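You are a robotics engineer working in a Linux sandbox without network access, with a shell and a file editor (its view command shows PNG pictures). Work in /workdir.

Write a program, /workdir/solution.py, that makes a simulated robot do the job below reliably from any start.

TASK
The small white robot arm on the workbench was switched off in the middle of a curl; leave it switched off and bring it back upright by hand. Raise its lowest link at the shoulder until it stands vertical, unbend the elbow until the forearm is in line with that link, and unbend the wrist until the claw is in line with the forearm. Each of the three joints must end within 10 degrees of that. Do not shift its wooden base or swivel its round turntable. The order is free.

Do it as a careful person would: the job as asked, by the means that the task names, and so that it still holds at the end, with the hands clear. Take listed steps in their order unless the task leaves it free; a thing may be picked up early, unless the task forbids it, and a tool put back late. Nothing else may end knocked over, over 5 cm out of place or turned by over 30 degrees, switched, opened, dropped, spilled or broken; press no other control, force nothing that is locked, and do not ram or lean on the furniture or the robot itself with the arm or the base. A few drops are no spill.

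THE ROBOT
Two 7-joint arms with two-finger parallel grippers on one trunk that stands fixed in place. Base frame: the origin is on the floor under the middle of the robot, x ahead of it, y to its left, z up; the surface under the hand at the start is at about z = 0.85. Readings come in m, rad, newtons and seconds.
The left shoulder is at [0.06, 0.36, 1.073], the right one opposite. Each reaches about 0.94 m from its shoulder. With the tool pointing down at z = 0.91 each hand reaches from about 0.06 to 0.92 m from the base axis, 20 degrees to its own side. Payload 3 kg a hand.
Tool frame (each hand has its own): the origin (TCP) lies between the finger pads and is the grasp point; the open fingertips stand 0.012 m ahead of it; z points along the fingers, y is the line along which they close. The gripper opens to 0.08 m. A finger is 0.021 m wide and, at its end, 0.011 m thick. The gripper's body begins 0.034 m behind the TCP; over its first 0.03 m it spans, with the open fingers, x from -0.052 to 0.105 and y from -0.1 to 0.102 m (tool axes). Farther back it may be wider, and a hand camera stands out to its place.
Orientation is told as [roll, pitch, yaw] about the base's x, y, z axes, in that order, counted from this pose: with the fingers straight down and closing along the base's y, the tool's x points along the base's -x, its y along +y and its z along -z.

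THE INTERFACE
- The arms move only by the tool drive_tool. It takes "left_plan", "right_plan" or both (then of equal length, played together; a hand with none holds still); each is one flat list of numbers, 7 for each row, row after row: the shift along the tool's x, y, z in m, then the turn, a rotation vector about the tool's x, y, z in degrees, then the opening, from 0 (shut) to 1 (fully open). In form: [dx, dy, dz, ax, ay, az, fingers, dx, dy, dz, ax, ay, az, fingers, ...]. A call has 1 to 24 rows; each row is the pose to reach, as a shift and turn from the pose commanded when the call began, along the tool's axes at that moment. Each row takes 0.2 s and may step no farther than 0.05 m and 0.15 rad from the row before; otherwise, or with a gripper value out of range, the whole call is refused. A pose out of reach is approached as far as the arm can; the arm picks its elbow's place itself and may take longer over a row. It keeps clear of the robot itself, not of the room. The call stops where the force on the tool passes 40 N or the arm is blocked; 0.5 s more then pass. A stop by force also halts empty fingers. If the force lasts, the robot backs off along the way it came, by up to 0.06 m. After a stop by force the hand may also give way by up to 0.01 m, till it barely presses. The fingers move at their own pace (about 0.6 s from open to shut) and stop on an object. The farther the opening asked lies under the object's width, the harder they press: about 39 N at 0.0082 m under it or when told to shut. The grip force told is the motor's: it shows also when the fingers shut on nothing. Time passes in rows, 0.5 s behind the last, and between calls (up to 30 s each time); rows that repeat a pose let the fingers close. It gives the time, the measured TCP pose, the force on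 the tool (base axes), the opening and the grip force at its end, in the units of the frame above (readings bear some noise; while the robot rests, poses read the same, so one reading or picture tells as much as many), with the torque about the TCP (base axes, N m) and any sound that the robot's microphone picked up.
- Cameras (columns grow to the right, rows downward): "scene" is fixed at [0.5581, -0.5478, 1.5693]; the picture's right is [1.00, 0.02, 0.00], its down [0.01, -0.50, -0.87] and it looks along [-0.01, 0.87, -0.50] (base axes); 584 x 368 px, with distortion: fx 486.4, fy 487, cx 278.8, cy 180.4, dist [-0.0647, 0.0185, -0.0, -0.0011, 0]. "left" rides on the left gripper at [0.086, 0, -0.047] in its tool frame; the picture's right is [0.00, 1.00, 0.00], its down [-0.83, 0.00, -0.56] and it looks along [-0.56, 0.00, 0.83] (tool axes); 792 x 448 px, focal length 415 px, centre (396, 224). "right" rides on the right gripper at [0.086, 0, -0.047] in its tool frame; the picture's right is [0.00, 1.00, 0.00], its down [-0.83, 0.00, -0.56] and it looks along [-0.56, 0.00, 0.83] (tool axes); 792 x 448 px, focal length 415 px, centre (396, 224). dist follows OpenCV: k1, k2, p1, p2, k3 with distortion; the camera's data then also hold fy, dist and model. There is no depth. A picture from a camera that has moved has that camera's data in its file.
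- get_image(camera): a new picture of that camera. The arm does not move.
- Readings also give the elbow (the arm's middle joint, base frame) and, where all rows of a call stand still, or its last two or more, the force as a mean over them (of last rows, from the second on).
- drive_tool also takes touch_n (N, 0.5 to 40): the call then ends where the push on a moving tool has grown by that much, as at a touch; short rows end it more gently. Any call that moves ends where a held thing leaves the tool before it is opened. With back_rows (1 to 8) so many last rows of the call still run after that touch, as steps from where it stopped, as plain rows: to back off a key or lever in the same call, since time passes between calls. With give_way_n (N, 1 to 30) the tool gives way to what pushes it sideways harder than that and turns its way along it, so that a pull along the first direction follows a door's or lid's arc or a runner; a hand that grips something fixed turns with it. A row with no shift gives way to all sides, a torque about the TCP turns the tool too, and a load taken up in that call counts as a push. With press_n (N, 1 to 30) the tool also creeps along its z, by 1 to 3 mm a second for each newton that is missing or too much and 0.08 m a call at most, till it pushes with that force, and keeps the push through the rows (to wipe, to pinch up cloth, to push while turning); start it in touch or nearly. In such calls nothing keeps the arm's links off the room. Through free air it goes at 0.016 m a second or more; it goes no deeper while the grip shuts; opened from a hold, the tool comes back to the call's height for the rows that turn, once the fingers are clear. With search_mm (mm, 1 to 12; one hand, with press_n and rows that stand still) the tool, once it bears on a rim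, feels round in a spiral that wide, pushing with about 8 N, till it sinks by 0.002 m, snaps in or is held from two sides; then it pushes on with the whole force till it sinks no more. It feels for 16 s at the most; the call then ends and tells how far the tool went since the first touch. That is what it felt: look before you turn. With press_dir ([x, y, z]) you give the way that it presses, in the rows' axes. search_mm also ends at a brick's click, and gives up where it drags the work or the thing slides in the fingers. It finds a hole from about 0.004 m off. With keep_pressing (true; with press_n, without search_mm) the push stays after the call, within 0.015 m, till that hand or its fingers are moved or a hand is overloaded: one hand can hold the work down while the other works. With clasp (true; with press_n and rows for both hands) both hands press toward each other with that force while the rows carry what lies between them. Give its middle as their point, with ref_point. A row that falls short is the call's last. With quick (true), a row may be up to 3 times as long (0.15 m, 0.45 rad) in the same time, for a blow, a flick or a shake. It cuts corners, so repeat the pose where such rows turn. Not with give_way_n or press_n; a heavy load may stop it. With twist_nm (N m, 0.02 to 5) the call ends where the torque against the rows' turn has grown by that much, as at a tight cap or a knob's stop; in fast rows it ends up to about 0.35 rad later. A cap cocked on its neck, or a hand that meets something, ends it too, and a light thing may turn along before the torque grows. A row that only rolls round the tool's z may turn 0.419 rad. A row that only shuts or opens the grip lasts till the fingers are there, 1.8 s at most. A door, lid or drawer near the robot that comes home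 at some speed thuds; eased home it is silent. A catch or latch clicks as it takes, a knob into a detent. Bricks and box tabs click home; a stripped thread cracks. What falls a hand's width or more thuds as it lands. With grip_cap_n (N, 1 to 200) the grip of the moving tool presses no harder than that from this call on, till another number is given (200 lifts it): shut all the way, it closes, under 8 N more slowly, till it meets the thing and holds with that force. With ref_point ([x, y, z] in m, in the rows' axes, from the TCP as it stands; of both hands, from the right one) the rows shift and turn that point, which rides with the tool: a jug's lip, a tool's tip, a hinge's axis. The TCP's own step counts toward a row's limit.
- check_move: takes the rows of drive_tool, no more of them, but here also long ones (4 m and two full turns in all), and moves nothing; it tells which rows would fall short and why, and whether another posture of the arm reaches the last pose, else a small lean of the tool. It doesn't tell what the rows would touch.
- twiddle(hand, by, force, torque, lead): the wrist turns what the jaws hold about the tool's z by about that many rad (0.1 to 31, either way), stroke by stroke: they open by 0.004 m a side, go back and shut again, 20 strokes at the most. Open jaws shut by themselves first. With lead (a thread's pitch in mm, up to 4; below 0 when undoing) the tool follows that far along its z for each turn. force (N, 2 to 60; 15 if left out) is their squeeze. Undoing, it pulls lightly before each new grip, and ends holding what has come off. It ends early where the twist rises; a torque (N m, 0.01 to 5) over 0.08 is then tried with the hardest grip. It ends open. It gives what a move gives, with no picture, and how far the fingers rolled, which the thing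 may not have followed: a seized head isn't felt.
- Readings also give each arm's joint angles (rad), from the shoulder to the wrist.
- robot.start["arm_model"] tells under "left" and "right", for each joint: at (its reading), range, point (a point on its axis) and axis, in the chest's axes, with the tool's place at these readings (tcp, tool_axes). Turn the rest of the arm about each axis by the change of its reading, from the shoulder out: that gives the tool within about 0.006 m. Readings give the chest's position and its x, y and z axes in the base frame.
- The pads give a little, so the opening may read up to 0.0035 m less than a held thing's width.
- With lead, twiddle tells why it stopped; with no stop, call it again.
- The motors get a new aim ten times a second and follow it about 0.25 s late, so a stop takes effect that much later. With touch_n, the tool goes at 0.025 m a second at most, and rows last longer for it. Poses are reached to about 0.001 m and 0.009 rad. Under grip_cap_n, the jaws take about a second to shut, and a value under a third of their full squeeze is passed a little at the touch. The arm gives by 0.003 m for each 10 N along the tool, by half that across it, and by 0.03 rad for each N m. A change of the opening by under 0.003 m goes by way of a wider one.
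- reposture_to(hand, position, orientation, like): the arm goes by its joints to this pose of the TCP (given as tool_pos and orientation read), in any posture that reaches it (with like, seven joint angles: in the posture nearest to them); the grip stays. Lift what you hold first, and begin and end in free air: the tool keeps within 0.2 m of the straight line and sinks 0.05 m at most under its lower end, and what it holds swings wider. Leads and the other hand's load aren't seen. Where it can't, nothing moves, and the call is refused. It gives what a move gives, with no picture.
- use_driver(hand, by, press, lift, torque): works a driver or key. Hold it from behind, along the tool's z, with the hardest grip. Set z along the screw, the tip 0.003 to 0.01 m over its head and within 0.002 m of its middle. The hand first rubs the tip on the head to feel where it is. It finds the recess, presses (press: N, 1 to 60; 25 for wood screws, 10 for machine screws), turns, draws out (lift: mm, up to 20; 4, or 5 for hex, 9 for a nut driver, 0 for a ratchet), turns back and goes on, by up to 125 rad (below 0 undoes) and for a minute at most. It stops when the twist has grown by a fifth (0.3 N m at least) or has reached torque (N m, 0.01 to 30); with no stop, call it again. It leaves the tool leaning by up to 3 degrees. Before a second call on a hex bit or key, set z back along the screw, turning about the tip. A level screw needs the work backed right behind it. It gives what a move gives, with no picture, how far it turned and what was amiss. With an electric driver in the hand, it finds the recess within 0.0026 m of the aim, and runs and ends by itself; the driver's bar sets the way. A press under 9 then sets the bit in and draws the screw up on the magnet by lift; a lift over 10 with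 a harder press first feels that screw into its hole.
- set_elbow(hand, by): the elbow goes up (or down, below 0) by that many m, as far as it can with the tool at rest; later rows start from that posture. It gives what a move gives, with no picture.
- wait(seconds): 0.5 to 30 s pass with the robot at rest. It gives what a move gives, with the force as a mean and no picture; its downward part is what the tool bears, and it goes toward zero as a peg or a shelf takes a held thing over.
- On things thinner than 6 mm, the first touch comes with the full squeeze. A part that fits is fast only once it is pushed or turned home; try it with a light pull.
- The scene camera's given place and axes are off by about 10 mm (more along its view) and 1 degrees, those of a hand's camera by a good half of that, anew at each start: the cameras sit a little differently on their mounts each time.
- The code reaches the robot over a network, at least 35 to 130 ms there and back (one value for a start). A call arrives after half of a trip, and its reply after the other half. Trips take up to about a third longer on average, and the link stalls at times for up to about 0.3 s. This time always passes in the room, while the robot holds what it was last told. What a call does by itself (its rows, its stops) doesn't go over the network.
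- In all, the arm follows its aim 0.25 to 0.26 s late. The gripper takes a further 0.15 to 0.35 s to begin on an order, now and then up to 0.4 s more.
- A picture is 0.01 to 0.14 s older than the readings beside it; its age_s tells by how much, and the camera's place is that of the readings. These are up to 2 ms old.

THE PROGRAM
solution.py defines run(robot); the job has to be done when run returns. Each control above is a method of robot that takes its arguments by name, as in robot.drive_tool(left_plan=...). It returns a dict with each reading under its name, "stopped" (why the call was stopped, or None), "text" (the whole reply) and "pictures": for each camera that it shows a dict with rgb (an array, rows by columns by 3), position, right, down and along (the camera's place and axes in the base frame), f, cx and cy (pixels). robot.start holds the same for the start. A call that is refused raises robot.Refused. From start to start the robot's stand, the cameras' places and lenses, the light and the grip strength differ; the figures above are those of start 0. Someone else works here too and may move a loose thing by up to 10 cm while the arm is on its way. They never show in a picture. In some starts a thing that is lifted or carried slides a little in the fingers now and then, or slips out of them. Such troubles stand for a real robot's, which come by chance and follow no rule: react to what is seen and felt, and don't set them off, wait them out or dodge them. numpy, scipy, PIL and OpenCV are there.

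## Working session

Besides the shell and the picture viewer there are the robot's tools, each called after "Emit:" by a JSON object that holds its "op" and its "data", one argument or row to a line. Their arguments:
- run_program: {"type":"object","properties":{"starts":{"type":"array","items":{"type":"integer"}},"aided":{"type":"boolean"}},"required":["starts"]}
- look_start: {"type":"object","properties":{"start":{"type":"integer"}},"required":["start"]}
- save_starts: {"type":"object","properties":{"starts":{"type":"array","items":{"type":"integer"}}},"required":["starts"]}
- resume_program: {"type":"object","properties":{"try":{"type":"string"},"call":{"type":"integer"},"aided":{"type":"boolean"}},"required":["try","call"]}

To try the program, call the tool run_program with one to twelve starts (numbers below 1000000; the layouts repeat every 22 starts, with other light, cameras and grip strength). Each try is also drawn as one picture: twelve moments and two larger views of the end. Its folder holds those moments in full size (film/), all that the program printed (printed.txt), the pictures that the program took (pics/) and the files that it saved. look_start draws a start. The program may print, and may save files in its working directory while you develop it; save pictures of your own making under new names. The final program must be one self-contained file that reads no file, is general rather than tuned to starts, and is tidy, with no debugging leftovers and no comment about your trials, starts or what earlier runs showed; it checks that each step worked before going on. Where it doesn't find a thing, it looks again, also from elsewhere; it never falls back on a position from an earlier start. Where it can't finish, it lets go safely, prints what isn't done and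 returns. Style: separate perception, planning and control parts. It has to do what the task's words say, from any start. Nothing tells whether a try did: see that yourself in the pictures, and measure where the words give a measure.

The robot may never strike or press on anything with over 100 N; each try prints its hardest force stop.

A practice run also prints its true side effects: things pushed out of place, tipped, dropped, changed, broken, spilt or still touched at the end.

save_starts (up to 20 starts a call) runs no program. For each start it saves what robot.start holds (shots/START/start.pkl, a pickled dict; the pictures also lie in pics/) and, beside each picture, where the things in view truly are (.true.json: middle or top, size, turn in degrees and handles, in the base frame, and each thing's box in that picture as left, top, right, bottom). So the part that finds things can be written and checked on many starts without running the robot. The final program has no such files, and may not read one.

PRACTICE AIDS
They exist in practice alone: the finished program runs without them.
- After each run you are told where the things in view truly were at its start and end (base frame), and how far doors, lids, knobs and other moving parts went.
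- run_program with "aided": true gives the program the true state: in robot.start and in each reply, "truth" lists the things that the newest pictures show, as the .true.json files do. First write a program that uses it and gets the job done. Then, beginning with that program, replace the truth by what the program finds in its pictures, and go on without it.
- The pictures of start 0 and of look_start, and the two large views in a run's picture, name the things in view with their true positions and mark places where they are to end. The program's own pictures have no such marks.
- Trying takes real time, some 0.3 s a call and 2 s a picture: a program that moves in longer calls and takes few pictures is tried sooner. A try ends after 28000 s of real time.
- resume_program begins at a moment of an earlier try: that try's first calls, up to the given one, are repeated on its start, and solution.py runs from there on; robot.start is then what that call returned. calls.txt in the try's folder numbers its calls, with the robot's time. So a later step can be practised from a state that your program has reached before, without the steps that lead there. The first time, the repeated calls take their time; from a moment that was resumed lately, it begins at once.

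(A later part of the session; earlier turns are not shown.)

View /workdir/v/a.jpg

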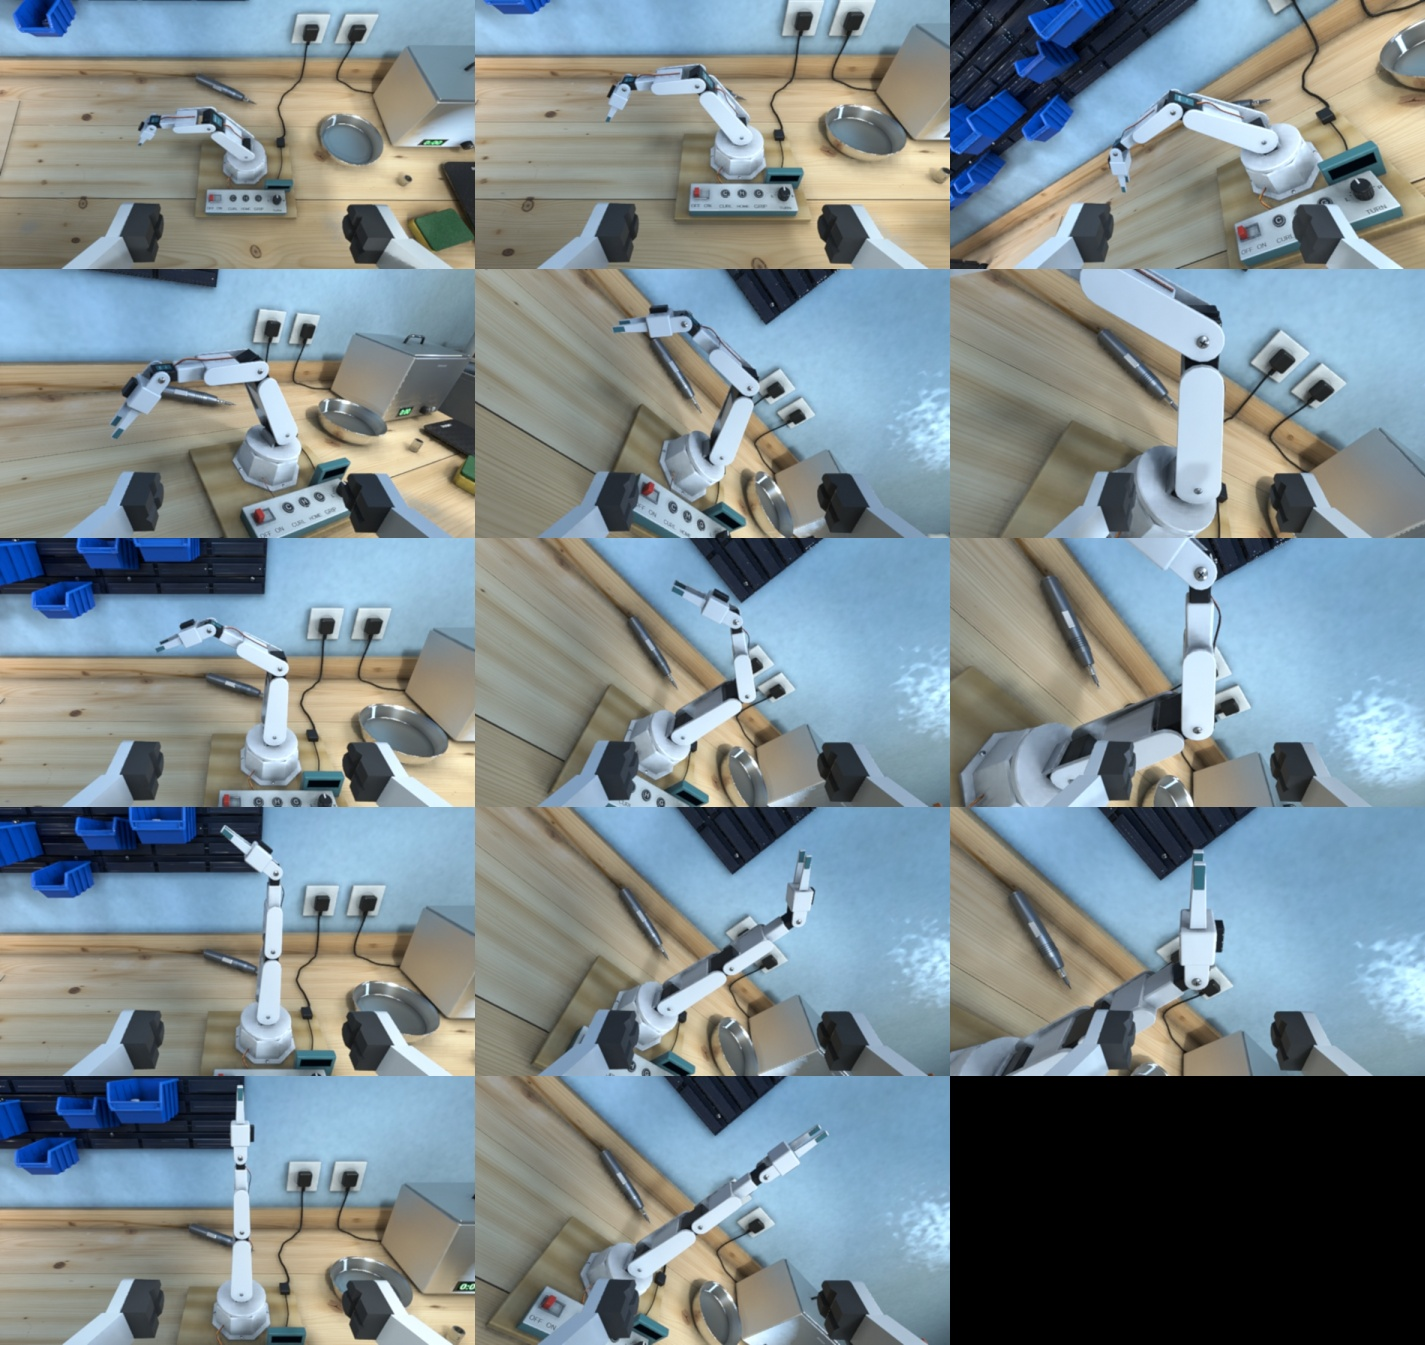

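```bash
cd /workdir && ls -la . src runs shots | head -100 && cat src/0_head.py src/1_model.py
```

```text
.:
total 112
drwxr-xr-x  8 agent agent 4096 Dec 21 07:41 .
drwxr-xr-x 22 root  root  4096 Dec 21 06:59 ..
-rw-r--r--  1 agent agent  309 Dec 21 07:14 H003.pkl
-rw-r--r--  1 agent agent 2107 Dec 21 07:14 ba.py
-rw-r--r--  1 agent agent 2112 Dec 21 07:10 ctl.py
-rw-r--r--  1 agent agent 1608 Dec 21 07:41 devlib.py
-rw-r--r--  1 agent agent 1468 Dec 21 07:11 e1.py
-rw-r--r--  1 agent agent 2009 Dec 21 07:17 e2.py
-rw-r--r--  1 agent agent 1697 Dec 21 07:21 e3.py
-rw-r--r--  1 agent agent 2341 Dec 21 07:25 e4.py
-rw-r--r--  1 agent agent 2914 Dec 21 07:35 e5.py
-rw-r--r--  1 agent agent 1229 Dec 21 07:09 kin.py
-rw-r--r--  1 agent agent  561 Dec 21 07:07 mont.py
-rw-r--r--  1 agent agent  529 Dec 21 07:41 p1.py
drwxr-xr-x  2 agent agent 4096 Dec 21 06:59 pics
-rw-r--r--  1 agent agent  845 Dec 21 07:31 r3.py
-rw-r--r--  1 agent agent 1222 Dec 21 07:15 rect.py
-rw-r--r--  1 agent agent 2893 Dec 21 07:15 rect2.py
drwxr-xr-x 10 agent agent 4096 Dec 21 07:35 runs
drwxr-xr-x 24 agent agent 4096 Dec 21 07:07 shots
-rw-r--r--  1 agent agent 6255 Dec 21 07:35 solution.py
drwxr-xr-x  2 agent agent 4096 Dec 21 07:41 src
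drwxr-xr-x  3 agent agent 4096 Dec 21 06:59 start0
-rw-r--r--  1 agent agent  633 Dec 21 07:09 t1.py
-rw-r--r--  1 agent agent 1781 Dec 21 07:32 t2.py
-rw-r--r--  1 agent agent  826 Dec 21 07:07 tab.py
drwxr-xr-x  2 agent agent 4096 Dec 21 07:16 v

runs:
total 40
drwxr-xr-x 10 agent agent 4096 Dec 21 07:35 .
drwxr-xr-x  8 agent agent 4096 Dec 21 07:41 ..
drwxr-xr-x  4 agent agent 4096 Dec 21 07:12 003_start0
drwxr-xr-x  4 agent agent 4096 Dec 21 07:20 004_start2
drwxr-xr-x  4 agent agent 4096 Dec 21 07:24 005_start2
drwxr-xr-x  4 agent agent 4096 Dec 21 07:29 006_start2
drwxr-xr-x  4 agent agent 4096 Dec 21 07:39 007_start11
drwxr-xr-x  4 agent agent 4096 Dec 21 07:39 007_start4
drwxr-xr-x  4 agent agent 4096 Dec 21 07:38 007_start6
drwxr-xr-x  4 agent agent 4096 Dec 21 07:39 007_start9

shots:
total 96
drwxr-xr-x 24 agent agent 4096 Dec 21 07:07 .
drwxr-xr-x  8 agent agent 4096 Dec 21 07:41 ..
drwxr-xr-x  3 agent agent 4096 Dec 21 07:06 0
drwxr-xr-x  3 agent agent 4096 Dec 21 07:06 1
drwxr-xr-x  3 agent agent 4096 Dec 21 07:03 10
drwxr-xr-x  3 agent agent 4096 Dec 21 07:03 11
drwxr-xr-x  3 agent agent 4096 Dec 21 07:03 12
drwxr-xr-x  3 agent agent 4096 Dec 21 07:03 13
drwxr-xr-x  3 agent agent 4096 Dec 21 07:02 14
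drwxr-xr-x  3 agent agent 4096 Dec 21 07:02 15
drwxr-xr-x  3 agent agent 4096 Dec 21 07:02 16
drwxr-xr-x  3 agent agent 4096 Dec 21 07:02 17
drwxr-xr-x  3 agent agent 4096 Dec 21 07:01 18
drwxr-xr-x  3 agent agent 4096 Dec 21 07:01 19
drwxr-xr-x  3 agent agent 4096 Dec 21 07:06 2
drwxr-xr-x  3 agent agent 4096 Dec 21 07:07 20
drwxr-xr-x  3 agent agent 4096 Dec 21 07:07 21
drwxr-xr-x  3 agent agent 4096 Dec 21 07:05 3
drwxr-xr-x  3 agent agent 4096 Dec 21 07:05 4
drwxr-xr-x  3 agent agent 4096 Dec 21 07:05 5
drwxr-xr-x  3 agent agent 4096 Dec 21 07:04 6
drwxr-xr-x  3 agent agent 4096 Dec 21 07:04 7
drwxr-xr-x  3 agent agent 4096 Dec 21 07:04 8
drwxr-xr-x  3 agent agent 4096 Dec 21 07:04 9

src:
total 32
drwxr-xr-x 2 agent agent  4096 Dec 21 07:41 .
drwxr-xr-x 8 agent agent  4096 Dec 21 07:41 ..
-rw-r--r-- 1 agent agent   981 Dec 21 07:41 0_head.py
-rw-r--r-- 1 agent agent  6270 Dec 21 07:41 1_model.py
-rw-r--r-- 1 agent agent 10120 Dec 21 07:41 2_perception.py
"""Straighten the switched-off little robot arm by hand.

One hand looks at the little arm from the side and fits a solid model to its
pictures.  It then pinches each link in turn and leads it round its joint,
steering by the wrist force so that the light base is not pushed along.
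"""
from dataclasses import dataclass
from itertools import product
import warnings

import cv2
import numpy as np
from scipy.optimize import least_squares
from scipy.spatial import ConvexHull
from scipy.spatial.transform import Rotation

MM = 1e-3
DEG = np.pi / 180
UP = np.array([0.0, 0.0, 1.0])
BENCH_Z = 0.85


class Trouble(Exception):
    """A step did not work."""


def turn(axes, *angles):
    """Rotation matrix for turns about the named axes, each carried by the one before."""
    return Rotation.from_euler(axes.upper(), angles if len(angles) > 1 else angles[0]).as_matrix()


def unit(vectors):
    return vectors / np.maximum(np.linalg.norm(vectors, axis=-1, keepdims=True), 1e-12)


# ---------------------------------------------------------------------------
# The little arm's shape.  Each body has x along the joint axes (away from the
# control panel), y the way the arm curls and z along the link.
# ---------------------------------------------------------------------------

BASE, TURNTABLE, UPPER_ARM, FOREARM, CLAW = range(5)
LINKS = (UPPER_ARM, FOREARM, CLAW)
JOINT_NAMES = ("shoulder", "elbow", "wrist")
JOINT_RANGES = np.radians([(-90, 90), (-75, 105), (-90, 90)])
SHOULDER_HEIGHT = 95 * MM
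LINK_LENGTHS = np.array([120, 105, 74]) * MM
WHITE, DARK, TEAL = range(3)

# The control panel in the base's axes, in mm.
PANEL_X, PANEL_Y, PANEL_TOP = (-120, -72), (-85, 85), 34
PANEL_BUTTONS = ((-91, 27, 8, 35), (-91, 0, 8, 35), (-91, -27, 8, 35), (-97, -65, 9, 50))
PANEL_SWITCH = ((-98, -85), (68, 78))


def block(x, y, z):
    return np.array(list(product(x, y, z)), float)


def drum(x, y, radii, heights, sides):
    angles = (np.arange(sides) + 0.5) * 2 * np.pi / sides
    return np.array([(x + r * np.cos(a), y + r * np.sin(a), z)
                     for r, z in zip(radii, heights) for a in angles])


def cheek(x, root_radius, length, end_radius):
    """A link's side plate, round at both ends."""
    arc = np.linspace(0, np.pi, 9)
    outline = [(root_radius * np.cos(a), -root_radius * np.sin(a)) for a in arc]
    outline += [(end_radius * np.cos(a), length + end_radius * np.sin(a)) for a in arc]
    return np.array([(side, y, z) for side in x for y, z in outline])


def finger(x):
    return np.vstack([block(x, (-4.5, 4.5), (38,)), block(x, (-3, 3), (74,))])


def both_sides(body, shade, corners):
    return [(body, shade, corners), (body, shade, corners * (-1, 1, 1))]


# Convex parts as (body, shade, corners in mm).
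PARTS = [
    (BASE, TEAL, block(PANEL_X, PANEL_Y, (12, PANEL_TOP - 1))),
    (BASE, WHITE, block(PANEL_X, PANEL_Y, (PANEL_TOP - 1, PANEL_TOP))),
    (BASE, TEAL, block((-72, -59), (-100, -38), (12, 62))),
    *[(BASE, DARK, drum(x, y, (r, r), (PANEL_TOP, top), 12)) for x, y, r, top in PANEL_BUTTONS],
    (BASE, WHITE, drum(0, 0, (55.5, 55.5), (12, 16), 8)),
    (BASE, WHITE, drum(0, 0, (49, 44), (16, 60), 8)),
    (TURNTABLE, WHITE, drum(0, 0, (42, 42), (60, 68), 24)),
    (TURNTABLE, DARK, block((-17, 17), (-10, 10), (72, 112))),
    *both_sides(UPPER_ARM, WHITE, cheek((19.5, 23.5), 17.5, 94.5, 12.5)),
    (UPPER_ARM, WHITE, block((-19.5, 19.5), (-10, 10), (33, 87))),
    (UPPER_ARM, DARK, block((-17, 17), (-10, 10), (91, 130))),
    *both_sides(FOREARM, WHITE, cheek((17.5, 20.5), 11.5, 54, 10.3)),
    (FOREARM, WHITE, block((-17.5, 17.5), (-9, 9), (22, 60))),
    (FOREARM, WHITE, block((-10, 10), (-7, 7), (60, 87))),
    (FOREARM, DARK, block((-10, 10), (-6, 6), (87, 110))),
    *both_sides(CLAW, WHITE, cheek((11.5, 14.5), 8, 12, 8)),
    (CLAW, WHITE, block((-15.5, 15.5), (-10.5, 10.5), (14, 38))),
    (CLAW, DARK, block((-6, 6), (-15, -10.5), (17, 37))),
    *both_sides(CLAW, WHITE, finger((9, 13))),
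]


@dataclass
class Figure:
    """Where the little arm stands and how it is bent, in the robot's base frame."""
    foot: np.ndarray
    yaw: float
    swivel: float
    bends: np.ndarray

    @classmethod
    def from_numbers(cls, numbers):
        return cls(np.array(numbers[:3]), numbers[3], numbers[4], np.array(numbers[5:8]))

    def numbers(self):
        return np.r_[self.foot, self.yaw, self.swivel, self.bends]

    def bent_to(self, bends):
        return Figure(self.foot, self.yaw, self.swivel, np.array(bends, float))

    @property
    def heading(self):
        """The direction of the joint axes about the vertical."""
        return self.yaw + self.swivel

    def frames(self):
        """Axes and origins of the five bodies."""
        axes = [turn("z", self.yaw), turn("z", self.heading)]
        origins = [self.foot, self.foot]
        pivot = self.foot + SHOULDER_HEIGHT * UP
        for lean, length in zip(np.cumsum(self.bends), LINK_LENGTHS):
            axes.append(turn("zx", self.heading, -lean))
            origins.append(pivot)
            pivot = pivot + length * axes[-1][:, 2]
        return np.array(axes), np.array(origins)


class Solid:
    """The parts as half-spaces for casting rays, and as points along their edges."""

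    def __init__(self, parts, spacing=2.5 * MM):
        self.bodies = np.array([body for body, _, _ in parts])
        self.shades = np.array([shade for _, shade, _ in parts])
        self.planes, samples = [], []
        for index, (_, _, corners) in enumerate(parts):
            hull = ConvexHull(corners * MM)
            normals = hull.equations[:, :3]
            self.planes.append(np.unique(hull.equations.round(7), axis=0))
            for face, neighbours in enumerate(hull.neighbors):
                for other in neighbours:
                    if other < face or normals[face] @ normals[other] > 0.99999:
                        continue
                    start, end = hull.points[np.intersect1d(*hull.simplices[[face, other]])]
                    count = max(1, round(np.linalg.norm(end - start) / spacing))
                    samples += [(index, start + (end - start) * (k + 0.5) / count, unit(end - start),
                                 normals[face], normals[other]) for k in range(count)]
        self.part, self.point, self.tangent, self.face_a, self.face_b = map(np.array, zip(*samples))
        self.body = self.bodies[self.part]

    def first_hit(self, frames, eye, rays):
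        """The part that each ray meets first (-1 for none), and how far away."""
        nearest, part = np.full(len(rays), np.inf), np.full(len(rays), -1)
        for index, (body, planes) in enumerate(zip(self.bodies, self.planes)):
            axes, origin = frames[0][body], frames[1][body]
            height = planes[:, :3] @ ((eye - origin) @ axes) + planes[:, 3]
            rate = rays @ axes @ planes[:, :3].T
            crossing = -height / np.where(np.abs(rate) < 1e-9, 1e-9, rate)
            enter = np.where(rate < 0, crossing, 0).max(axis=1)
            leave = np.where(rate >= 0, crossing, np.inf).min(axis=1)
            closer = (enter < leave) & (enter < nearest)
            nearest[closer], part[closer] = enter[closer], index
        return part, nearest


SOLID = Solid(PARTS)
```

```bash
cd /workdir && cat src/2_perception.py && cat devlib.py p1.py
```

```text
# ---------------------------------------------------------------------------
# Perception
# ---------------------------------------------------------------------------

# How far a hand camera may sit off its given place (m) and axes (rad), and its focal length.
MOUNT_SPREAD = np.array([0.006, 0.006, 0.010, 0.011, 0.011, 0.011, 0.01])
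NOMINAL_MOUNT = np.zeros(7)
MIN_PANEL_SCORE = 0.6
MIN_SUPPORT = 0.55
MIN_EDGE = 0.02


class View:
    """A hand camera's picture with the geometry to project into it."""

    def __init__(self, picture, finger_gap):
        rgb = np.asarray(picture["rgb"], np.float32)
        self.image = cv2.GaussianBlur(rgb / np.percentile(rgb.max(axis=2), 90), (0, 0), 0.7).astype(np.float32)
        self.position = np.array(picture["position"], float)
        self.axes = Rotation.from_matrix(
            np.column_stack([picture["right"], picture["down"], picture["along"]])).as_matrix()
        self.focal = picture["f"]
        self.centre = np.array([picture["cx"], picture["cy"]]) - 0.5
        self.finger_gap = finger_gap

    def camera(self, mount):
        return (self.position + self.axes @ mount[:3],
                self.axes @ Rotation.from_rotvec(mount[3:6]).as_matrix(),
                self.focal * (1 + mount[6]))

    def project(self, points, mount):
        eye, axes, focal = self.camera(mount)
        local = (points - eye) @ axes
        return self.centre + focal * local[..., :2] / np.maximum(local[..., 2:], 1e-3)

    def rays(self, pixels, mount):
        _, axes, focal = self.camera(mount)
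        return unit(np.column_stack([(pixels - self.centre) / focal, np.ones(len(pixels))]) @ axes.T)

    def shows(self, pixels):
        """Which pixels lie in the picture and clear of the hand's own fingers."""
        height, width = self.image.shape[:2]
        inside = np.all((pixels > 4) & (pixels < (width - 5, height - 5)), axis=-1)
        slope = (pixels - self.centre) / self.focal
        fingers = (slope[..., 1] > 0.22) & (np.abs(slope[..., 0]) > (self.finger_gap / 2 - 0.008) / 0.09)
        return inside & ~fingers

    def colours(self, pixels):
        """Colours at a two-dimensional array of pixels."""
        return cv2.remap(self.image, pixels.astype(np.float32), None, cv2.INTER_LINEAR,
                         borderMode=cv2.BORDER_REPLICATE)


def panel_features(colours):
    """Paleness (wood is dark in blue) and redness."""
    red, green, blue = np.moveaxis(colours + 0.1, -1, 0)
    return np.dstack([np.log(blue), np.maximum(np.log(red / green) - 0.3, 0) * 2]).astype(np.float32)


def find_base(view, mount, pitch=1.5):
    """Find the control panel on a map of the bench; gives a straight Figure or None."""
    xs = np.arange(PANEL_X[0] - 4, PANEL_X[1] + 4, pitch)
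    ys = np.arange(PANEL_Y[0] - 6, PANEL_Y[1] + 6, pitch)
    x, y = np.meshgrid(xs, ys, indexing="ij")

    def within(span_x, span_y):
        return (x > span_x[0]) & (x < span_x[1]) & (y > span_y[0]) & (y < span_y[1])

    drawing = np.full((*x.shape, 3), (0.4, 0.35, 0.25), np.float32)
    drawing[within(PANEL_X, PANEL_Y)] = 0.7
    drawing[within(*PANEL_SWITCH)] = (0.7, 0.2, 0.17)
    for button_x, button_y, radius, _ in PANEL_BUTTONS:
        drawing[np.hypot(x - button_x, y - button_y) < radius] = 0.2
    template = panel_features(cv2.GaussianBlur(drawing, (0, 0), 1.2))

    middle = np.array([0.62, 0.0, BENCH_Z + PANEL_TOP * MM])
    grid = np.stack(np.meshgrid(np.arange(-350, 350, pitch), np.arange(-500, 500, pitch), [0],
                                indexing="ij"), axis=-1)[:, :, 0] * MM

    def match(yaw):
        ground = middle + grid @ turn("z", yaw).T
        pixels = view.project(ground, mount)
        seen = view.shows(pixels)
        features = panel_features(cv2.GaussianBlur(view.colours(pixels), (0, 0), 0.8))
        scores = cv2.matchTemplate(features, template, cv2.TM_CCOEFF_NORMED)
        coverage = cv2.matchTemplate(seen.astype(np.float32), np.ones(x.shape, np.float32), cv2.TM_CCORR)
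        scores[coverage < 0.9 * x.size] = 0
        cell = np.unravel_index(np.argmax(scores), scores.shape)
        foot = ground[cell] - turn("z", yaw) @ (xs[0], ys[0], PANEL_TOP) * MM
        return scores[cell], yaw, foot

    _, rough_yaw, _ = max(map(match, np.arange(-60, 61, 5) * DEG), key=lambda m: m[0])
    score, yaw, foot = max(map(match, rough_yaw + np.arange(-3, 4) * DEG), key=lambda m: m[0])
    find_base.score = score
    return Figure(foot, yaw, 0.0, np.zeros(3)) if score > MIN_PANEL_SCORE else None


class Outline:
    """The model's edges that should stand out in a view."""

    def __init__(self, view, figure, mount, bodies=range(5)):
        axes, origins = frames = figure.frames()
        eye = view.camera(mount)[0]
        sight = SOLID.point - np.einsum("bi,bij->bj", eye - origins, axes)[SOLID.body]
        on_rim = np.sum(sight * SOLID.face_a, axis=1) * np.sum(sight * SOLID.face_b, axis=1) < 0
        self.view, self.index = view, np.flatnonzero(on_rim & np.isin(SOLID.body, bodies))

        points = self.points(frames)
        pixels = view.project(points, mount)
        tangent = view.project(self.points(frames, SOLID.tangent * MM), mount) - pixels
        outward = view.project(self.points(frames, (SOLID.face_a + SOLID.face_b) * MM), mount) - pixels
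        normals = unit(tangent)[:, ::-1] * (1, -1)
        normals *= np.sign(np.sum(normals * outward, axis=1))[:, None]

        part = SOLID.part[self.index]
        inner, _ = SOLID.first_hit(frames, eye, view.rays(pixels - normals, mount))
        outer, depth = SOLID.first_hit(frames, eye, view.rays(pixels + 2 * normals, mount))
        contrast = (outer < 0) | (SOLID.shades[outer] != SOLID.shades[part])
        uncovered = depth > np.linalg.norm(points - eye, axis=1) - 3 * MM
        keep = (inner == part) & contrast & uncovered & view.shows(pixels)
        self.index, self.pixels, self.normals = self.index[keep], pixels[keep], normals[keep]
        self.body, self.shade = SOLID.body[self.index], SOLID.shades[part[keep]]

    def points(self, frames, nudge=0):
        body, local = SOLID.body[self.index], (SOLID.point + nudge)[self.index]
        return np.einsum("nij,nj->ni", frames[0][body], local) + frames[1][body]

    def edge_strength(self, pixels):
        """Colour step across the outline at pixels (one row per edge point)."""
        step = 0.8 * self.normals[:, None]
        change = self.view.colours(pixels - step) - self.view.colours(pixels + step)
        size = np.linalg.norm(change, axis=2)
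        expected = np.where(self.shade[:, None] == WHITE, change.max(axis=2), -change.min(axis=2))
        return 0.3 * size + np.maximum(expected, 0)

    def best_shift(self, reach=36):
        """The shift in the picture that lays the whole outline best on edges."""
        steps = np.arange(-reach, reach + 1, 2.0)
        shifts = np.array(list(product(steps, steps)))
        strength = self.edge_strength(self.pixels[:, None] + shifts)
        return shifts[np.argmax(np.mean(strength / (strength + 0.15), axis=0))]

    def snap(self, reach, shift=0):
        """Look across each edge point for the picture's edge; sets target and found."""
        offsets = np.arange(-reach - 0.5, reach + 0.6, 0.5)
        start = self.pixels + shift
        strength = self.edge_strength(start[:, None] + offsets[:, None] * self.normals[:, None])
        before, here, after = strength[:, :-2], strength[:, 1:-1], strength[:, 2:]
        merit = here * ((here >= before) & (here > after)) * np.exp(-0.7 * (offsets[1:-1] / reach) ** 2)
        peak = np.arange(len(start)), np.argmax(merit, axis=1)
        curve = np.maximum(2 * here[peak] - before[peak] - after[peak], 1e-6)
        self.offset = offsets[1:-1][peak[1]] + 0.25 * np.clip((after[peak] - before[peak]) / curve, -1, 1)
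        self.target = start + self.offset[:, None] * self.normals
        self.found = merit[peak] > MIN_EDGE

    def misfit(self, frames, mount):
        error = self.view.project(self.points(frames), mount) - self.target
        return np.sum(error * self.normals, axis=1)[self.found]


def fit(views, figure, mount, spread, mount_spread=None, bodies=range(5), align=False):
    """Fit figure and mount to the views' edges, trusting them within the given spreads."""
    prior = np.r_[figure.numbers(), mount]
    spread = np.r_[spread, np.zeros(7) if mount_spread is None else mount_spread]
    free = spread > 0

    def unpack(change):
        numbers = prior.copy()
        numbers[free] += change * spread[free]
        return Figure.from_numbers(numbers), numbers[8:]

    change = np.zeros(free.sum())
    for round_, reach in enumerate((7, 7, 5, 3, 2, 2)):
        outlines = [Outline(view, *unpack(change), bodies) for view in views]
        outlines = [outline for outline in outlines if len(outline.index)]
        for outline in outlines:
            outline.snap(reach, outline.best_shift() if align and round_ == 0 else 0)

        def residuals(trial):
            trial_figure, trial_mount = unpack(trial)
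            frames = trial_figure.frames()
            errors = np.concatenate([[]] + [outline.misfit(frames, trial_mount) for outline in outlines])
            scale = np.inf if align and round_ == 0 else reach / 3
            return np.r_[errors / (1 + (errors / scale) ** 2) ** 0.35, 2 * trial]

        change = least_squares(residuals, change, method="lm", max_nfev=15 * (len(change) + 1)).x
    return unpack(change)


def support(views, figure, mount):
    """For each body, the share of its outline that lies on an edge of the pictures."""
    hits, totals = np.zeros(5), np.zeros(5)
    for view in views:
        outline = Outline(view, figure, mount)
        if len(outline.index):
            slack = max(1.2, 0.9 * MM * view.focal / np.linalg.norm(outline.points(figure.frames()) - view.position, axis=1).mean())
            outline.snap(4 * slack)
            hits += np.bincount(outline.body, outline.found & (np.abs(outline.offset) < slack), 5)
            totals += np.bincount(outline.body, minlength=5)
    return np.where(totals >= 15, hits / np.maximum(totals, 1), np.nan)


import pickle,glob,time,sys
for f in sorted(glob.glob('/workdir/src/[0-2]_*.py')): exec(open(f).read())
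np.set_printoptions(precision=2,suppress=True,linewidth=170)
def truefig(T):
    u=T['upper arm link'];p=np.array(u['pivot']);sw=T.get('arm turntable',{'now':0})['now']*DEG
    return Figure(p-[0,0,.095],0.,sw,np.radians([T[n]['now'] for n in ('upper arm link','forearm link','wrist link')]))
def loadrun(run):
    out=[];T={}
    for s in pickle.load(open(f'/workdir/runs/{run}/snaps.pkl','rb')):
        T.update({t['name']:t for t in s['rep']['truth']})
        v=View(s['pic'],s['rep'][s['cam']+'_gripper_width']);v.tag=s['tag'];v.rgb=s['pic']['rgb'];v.truth=truefig(T);out.append(v)
    return out
def overlay(v,fig,mount,sc=3,crop=True):
    o=Outline(v,fig,mount);o.snap(3)
    im=cv2.resize(v.rgb[:,:,::-1],None,fx=sc,fy=sc,interpolation=cv2.INTER_CUBIC)
    for p,f,d in zip(o.pixels,o.found,o.offset):
        cv2.circle(im,tuple(int(a) for a in np.round(((p+.5)*sc-.5)*16)),18,(0,255,0) if f and abs(d)<1.2 else (0,0,255),-1,cv2.LINE_AA,4)
    if crop:
        lo=np.maximum((o.pixels.min(0)-12)*sc,0).astype(int);hi=((o.pixels.max(0)+12)*sc).astype(int);im=im[lo[1]:hi[1],lo[0]:hi[0]]
    return im
def tile(ims,n):
    h=max(i.shape[0] for i in ims);w=max(i.shape[1] for i in ims)
    ims=[np.pad(i,((0,h-i.shape[0]),(0,w-i.shape[1]),(0,0))) for i in ims];ims+=[ims[0]*0]*(-len(ims)%n)
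    return np.vstack([np.hstack(ims[i:i+n]) for i in range(0,len(ims),n)])
def err(f,t): d=f.numbers()-t.numbers();return np.r_[d[:3]*1000,np.degrees(d[3:])].round(1)
ALL=np.r_[.02,.02,.01,.1,.1,.2,.2,.2]
from devlib import *
for run in ['007_start4','007_start6','007_start9','007_start11']:
    V=loadrun(run);t=time.time()
    for v in V[:2]:
        b=find_base(v,NOMINAL_MOUNT);print(run,'base',round(find_base.score,2),err(b,v.truth)[:4] if b else None)
    t1=time.time()
    f,m=fit(V[1:5],V[1].truth,NOMINAL_MOUNT,ALL,MOUNT_SPREAD,align=True)
    print(err(f,V[1].truth),m*1000,support(V[1:5],f,m),'%.1f %.1f'%(t1-t,time.time()-t1))
    if run=='007_start6': cv2.imwrite('v/a.jpg',tile([overlay(v,f,m,2) for v in V[1:6]],2))
```

```bash
cd /workdir && cat kin.py ctl.py e5.py
```

```text
import numpy as np
from scipy.spatial.transform import Rotation as Rot
from scipy.optimize import least_squares
R0=np.diag([-1.,1,-1])
def rpy2R(o): return Rot.from_euler('xyz',o).as_matrix()@R0
def R2rpy(R):
    import warnings
    with warnings.catch_warnings():
        warnings.simplefilter('ignore')
        return Rot.from_matrix(R@R0).as_euler('xyz')
def fk(m,q,chest=np.array([0,0,1.073])):
    R=np.eye(3);t=np.zeros(3);pts=[]
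    for p,a,d in zip(m['point'],m['axis'],np.array(q)-m['at']):
        p=np.array(p);a=np.array(a)/np.linalg.norm(a)
        pts.append(R@p+t+chest)
        Rj=Rot.from_rotvec(a*d).as_matrix()
        t=R@(p-Rj@p)+t;R=R@Rj
    return R@m['tcp']+t+chest,R@np.array(m['tool_axes']).T,np.array(pts)
def ik(m,p,R,q0,w=0.01):
    lo,hi=np.array(m['range']).T
    def f(q):
        a,B,_=fk(m,q)
        return np.r_[(a-p)*10,Rot.from_matrix(B@R.T).as_rotvec()*3,w*(q-q0)]
    r=least_squares(f,np.clip(q0,lo+.02,hi-.02),bounds=(lo+.01,hi-.01))
    return r.x,np.linalg.norm(r.fun[:6])
def side(a,tilt=0):
    a=np.radians(a);t=np.radians(tilt)
    u=np.array([0,np.sin(a),np.cos(a)]);n=np.array([1.,0,0])
    z=n*np.cos(t)-u*np.sin(t);x=u*np.cos(t)+n*np.sin(t)
    return np.c_[x,np.cross(z,x),z]
import pickle
class Hand:
    def __init__(s,robot,side):
        s.r=robot;s.side=side;s.last=robot.start;s.sync(robot.start);s.open=1.0;s.n=0
    def sync(s,rep):
        s.last=rep;s.p=np.array(rep[s.side+'_tool_pos']);s.R=rpy2R(rep[s.side+'_orientation'])
    def rows(s,poses,**kw):
        plan=[]
        for p,R,g in poses:
            plan+=[*(s.R.T@(p-s.p)),*np.degrees(Rot.from_matrix(s.R.T@R).as_rotvec()),g]
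        rep=s.r.drive_tool(**{s.side+'_plan':[float(v) for v in plan]},**kw)
        s.last=rep;s.open=poses[-1][2]
        if rep['stopped']: print('STOP',rep['stopped']);s.sync(rep)
        else: s.p,s.R=np.array(poses[-1][0]),poses[-1][1]
        return rep
    def move(s,p,R,g=None,step=0.04,turn=0.13,**kw):
        g=s.open if g is None else g
        p=np.array(p,float);rv=Rot.from_matrix(s.R.T@R).as_rotvec()
        n=int(max(1,np.ceil(np.linalg.norm(p-s.p)/step),np.ceil(np.linalg.norm(rv)/turn)))
        L=[(s.p+(p-s.p)*t,s.R@Rot.from_rotvec(rv*t).as_matrix(),g) for t in np.arange(1,n+1)/n]
        for i in range(0,n,24):
            rep=s.rows(L[i:i+24],**kw)
            if rep['stopped']: break
        return rep
    def info(s,tag=''):
        r=s.last;h=s.side
        e=np.array(r[h+'_tool_pos'])-s.p
        er=np.degrees(Rot.from_matrix(rpy2R(r[h+'_orientation'])@s.R.T).as_rotvec())
        print(tag,'t',r['time'],'p',r[h+'_tool_pos'],'err',np.round(e*1000,1),np.round(er,1),'F',r[h+'_force'],'T',r[h+'_wrist_torque'],'w',r[h+'_gripper_width'],r[h+'_grasp_force'],'q',np.round(r[h+'_joint angles'],2))
SH=[]
def snap(robot,cam,tag=''):
    rep=robot.get_image(camera=cam)
    SH.append(dict(tag=tag,cam=cam,pic=rep['pictures'][cam],rep={k:v for k,v in rep.items() if k!='pictures'}))
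    return rep
def dump(): pickle.dump(SH,open('snaps.pkl','wb'))
def lookat(c,t,up=(0,0,1)):
    c=np.array(c,float);a=np.array(t)-c;a/=np.linalg.norm(a)
    r=np.cross(a,up);r/=np.linalg.norm(r);d=np.cross(a,r)
    C=np.array([[0,1,0],[-0.8266,0,-0.5628],[-0.5628,0,0.8266]])
    R=np.c_[r,d,a]@C
    R=Rot.from_matrix(R).as_matrix()
    return c-R@np.array([0.086,0,-0.047]),R
C_MOUNT=Rot.from_matrix(np.array([[0,1,0],[-0.8266,0,-0.5628],[-0.5628,0,0.8266]])).as_matrix()
def U(a): a=np.radians(a);return np.array([0,np.sin(a),np.cos(a)])
def tool(roll,az=0,pitch=0): return Rot.from_euler('ZY',[az,pitch],degrees=True).as_matrix()@side(roll)
def view(t,dist,roll,az=0,pitch=0):
    R=tool(roll,az,pitch);return t-dist*(R@C_MOUNT[2])-R@[0.086,0,-0.047],R
def run(robot):
    T={t['name']:t for t in robot.start['truth']}
    S=np.array(T['upper arm link']['pivot']);y=S[1]
    name='right' if y+0.03>0 else 'left';other='left' if name=='right' else 'right';sg=1 if name=='left' else -1
    H=Hand(robot,name);L=Hand(robot,other)
    def shot(tag):
        H.rows([(H.p,H.R,H.open)]*2);rep=snap(robot,name,tag);H.info(tag)
        T.update({t['name']:t for t in rep['truth']})
    L.move([0.38,-sg*0.42,1.30],L.R);L.info('park')
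    H.move([0.42,sg*0.1,1.33],H.R)
    p=np.array([0.42,0,1.30]);R=tool(0,0,22)
    rep=robot.reposture_to(hand=name,position=list(p),orientation=list(R2rpy(R)),like=[1.1,-0.3,0,2.3,-1.7,0.9,-0.9])
    H.sync(rep);shot('lookout')
    c=S+[0,0.07,0.05];ex=np.array([1.,0,0])
    for v in [view(c+[-.03,-.03,-.03],.38,0,0,10),view(c,.32,-35),view(c,.30,10,sg*25,-5),view(c,.32,50)]:
        H.move(*v);shot('survey')
    for k,(nm,u,d) in enumerate([('upper arm link',0.078,-0.018),('forearm link',0.045,-0.015),('wrist link',0.027,-0.006)]):
        qs=[T[n]['now'] for n in ('upper arm link','forearm link','wrist link')]
        piv=np.array(T[nm]['pivot'])+d*ex;a0=sum(qs[:k+1]);a1=a0-qs[k]
        H.move(piv+u*U(a0)-0.07*ex,side(a0),g=0.75);shot('pre')
        if k==0:
            plan=[]
            for p,R in [(piv+u*U(a0),side(a0)),(piv+u*U(a1),side(a1)),(piv+ex*0.6,side(a1))]:
                plan+=[*(H.R.T@(p-H.p)),*np.degrees(Rot.from_matrix(H.R.T@R).as_rotvec()),1]
            for n in (14,21):
                r=robot.check_move(**{name+'_plan':[float(v) for v in plan[:n]]});print({a:b for a,b in r.items() if a!='truth'})
        H.move(piv+u*U(a0),side(a0),step=0.01,touch_n=2.0);H.info('at')
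        H.rows([(H.p,H.R,0.0)]*3,grip_cap_n=22);H.rows([(H.p,H.R,0.0)]*2);H.info('shut')
        n=int(np.ceil(qs[k]/5))
        A=np.linspace(a0,a1,n*2+1)[1:].reshape(n,2)
        o=np.zeros(3);lead=[1.5,0.5,0.3][k]
        for i,seg in enumerate(A):
            F=H.R.T@H.last[name+'_force']
            o+=F*[0.07e-3,0,0.12e-3];lead+=np.degrees(-F[1]*u*0.03)*1.0
            rep=H.rows([(piv+u*U(a)+side(a)@o,side(a-lead),0.0) for a in list(seg)+[seg[-1]]*2])
            print('   ',np.round(H.R.T@H.last[name+'_force'],1),round(lead,1),np.round(o*1000,1))
            if rep['stopped']: break
        H.rows([(H.p,H.R,0.75)]*3);H.info('open')
        H.move(H.p-0.07*ex,H.R,step=0.02)
        c=S+[0,[0.05,0.04,0][k],[0.11,0.13,0.15][k]]
        for v in [view(c,.34,0,0,-5),view(c,.32,50)]:
            H.move(*v,g=1);shot('check')
    dump()
```

```bash
cd /workdir && sed -i "s/s\['rep'\]\[s\['cam'\]+'_gripper_width'\]/0.06 if s['tag']=='pre' else 0.08/" devlib.py && time python p1.py
```

```text
007_start4 base 0.68 [ 2.4 -1.7  0.   2. ]
007_start4 base 0.74 [ 1.5 -6.5  0.   0. ]
[-0.8 -0.9  0.6 -0.1 -0.1  0.1 -0.2 -0. ] [-4.6  -0.56  6.66 -8.29 -0.35  6.26 -0.59] [0.63 0.51 0.89 0.69 0.8 ] 6.5 3.5
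007_start6 base 0.87 [7.5 3.  0.  0. ]
007_start6 base 0.8 [7.5 1.5 0.  0. ]
[-0.2 -0.5  0.1 -0.4  0.1  0.3 -0.5 -0. ] [ -4.7   -0.98  -1.68 -15.34  17.06   5.04  -2.76] [0.65 0.58 0.84 0.64 0.72] 5.1 3.9
007_start9 base 0.83 [ 9. -9.  0.  0.]
007_start9 base 0.78 [ 10.2 -10.1   0.   -1. ]
[-0.5 -0.9  0.5 -0.3  0.   0.2 -0.1 -0.2] [ -6.74   1.21  -9.22 -11.1   -2.79  -2.57  -4.96] [0.63 0.53 0.78 0.68 0.7 ] 6.1 4.3
007_start11 base 0.83 [ 0.  -2.5  0.   0. ]
007_start11 base 0.76 [-1.5 -2.5  0.   0. ]
[-0.3 -0.5  1.2 -0.3  0.   0.1 -0.1  0.1] [-4.05 -3.26  6.25 -8.29  5.39  2.47  0.86] [0.63 0.54 0.85 0.72 0.77] 5.4 3.3
real	0m42.165s
user	0m42.119s
sys	0m1.630s
```

View /workdir/v/a.jpg

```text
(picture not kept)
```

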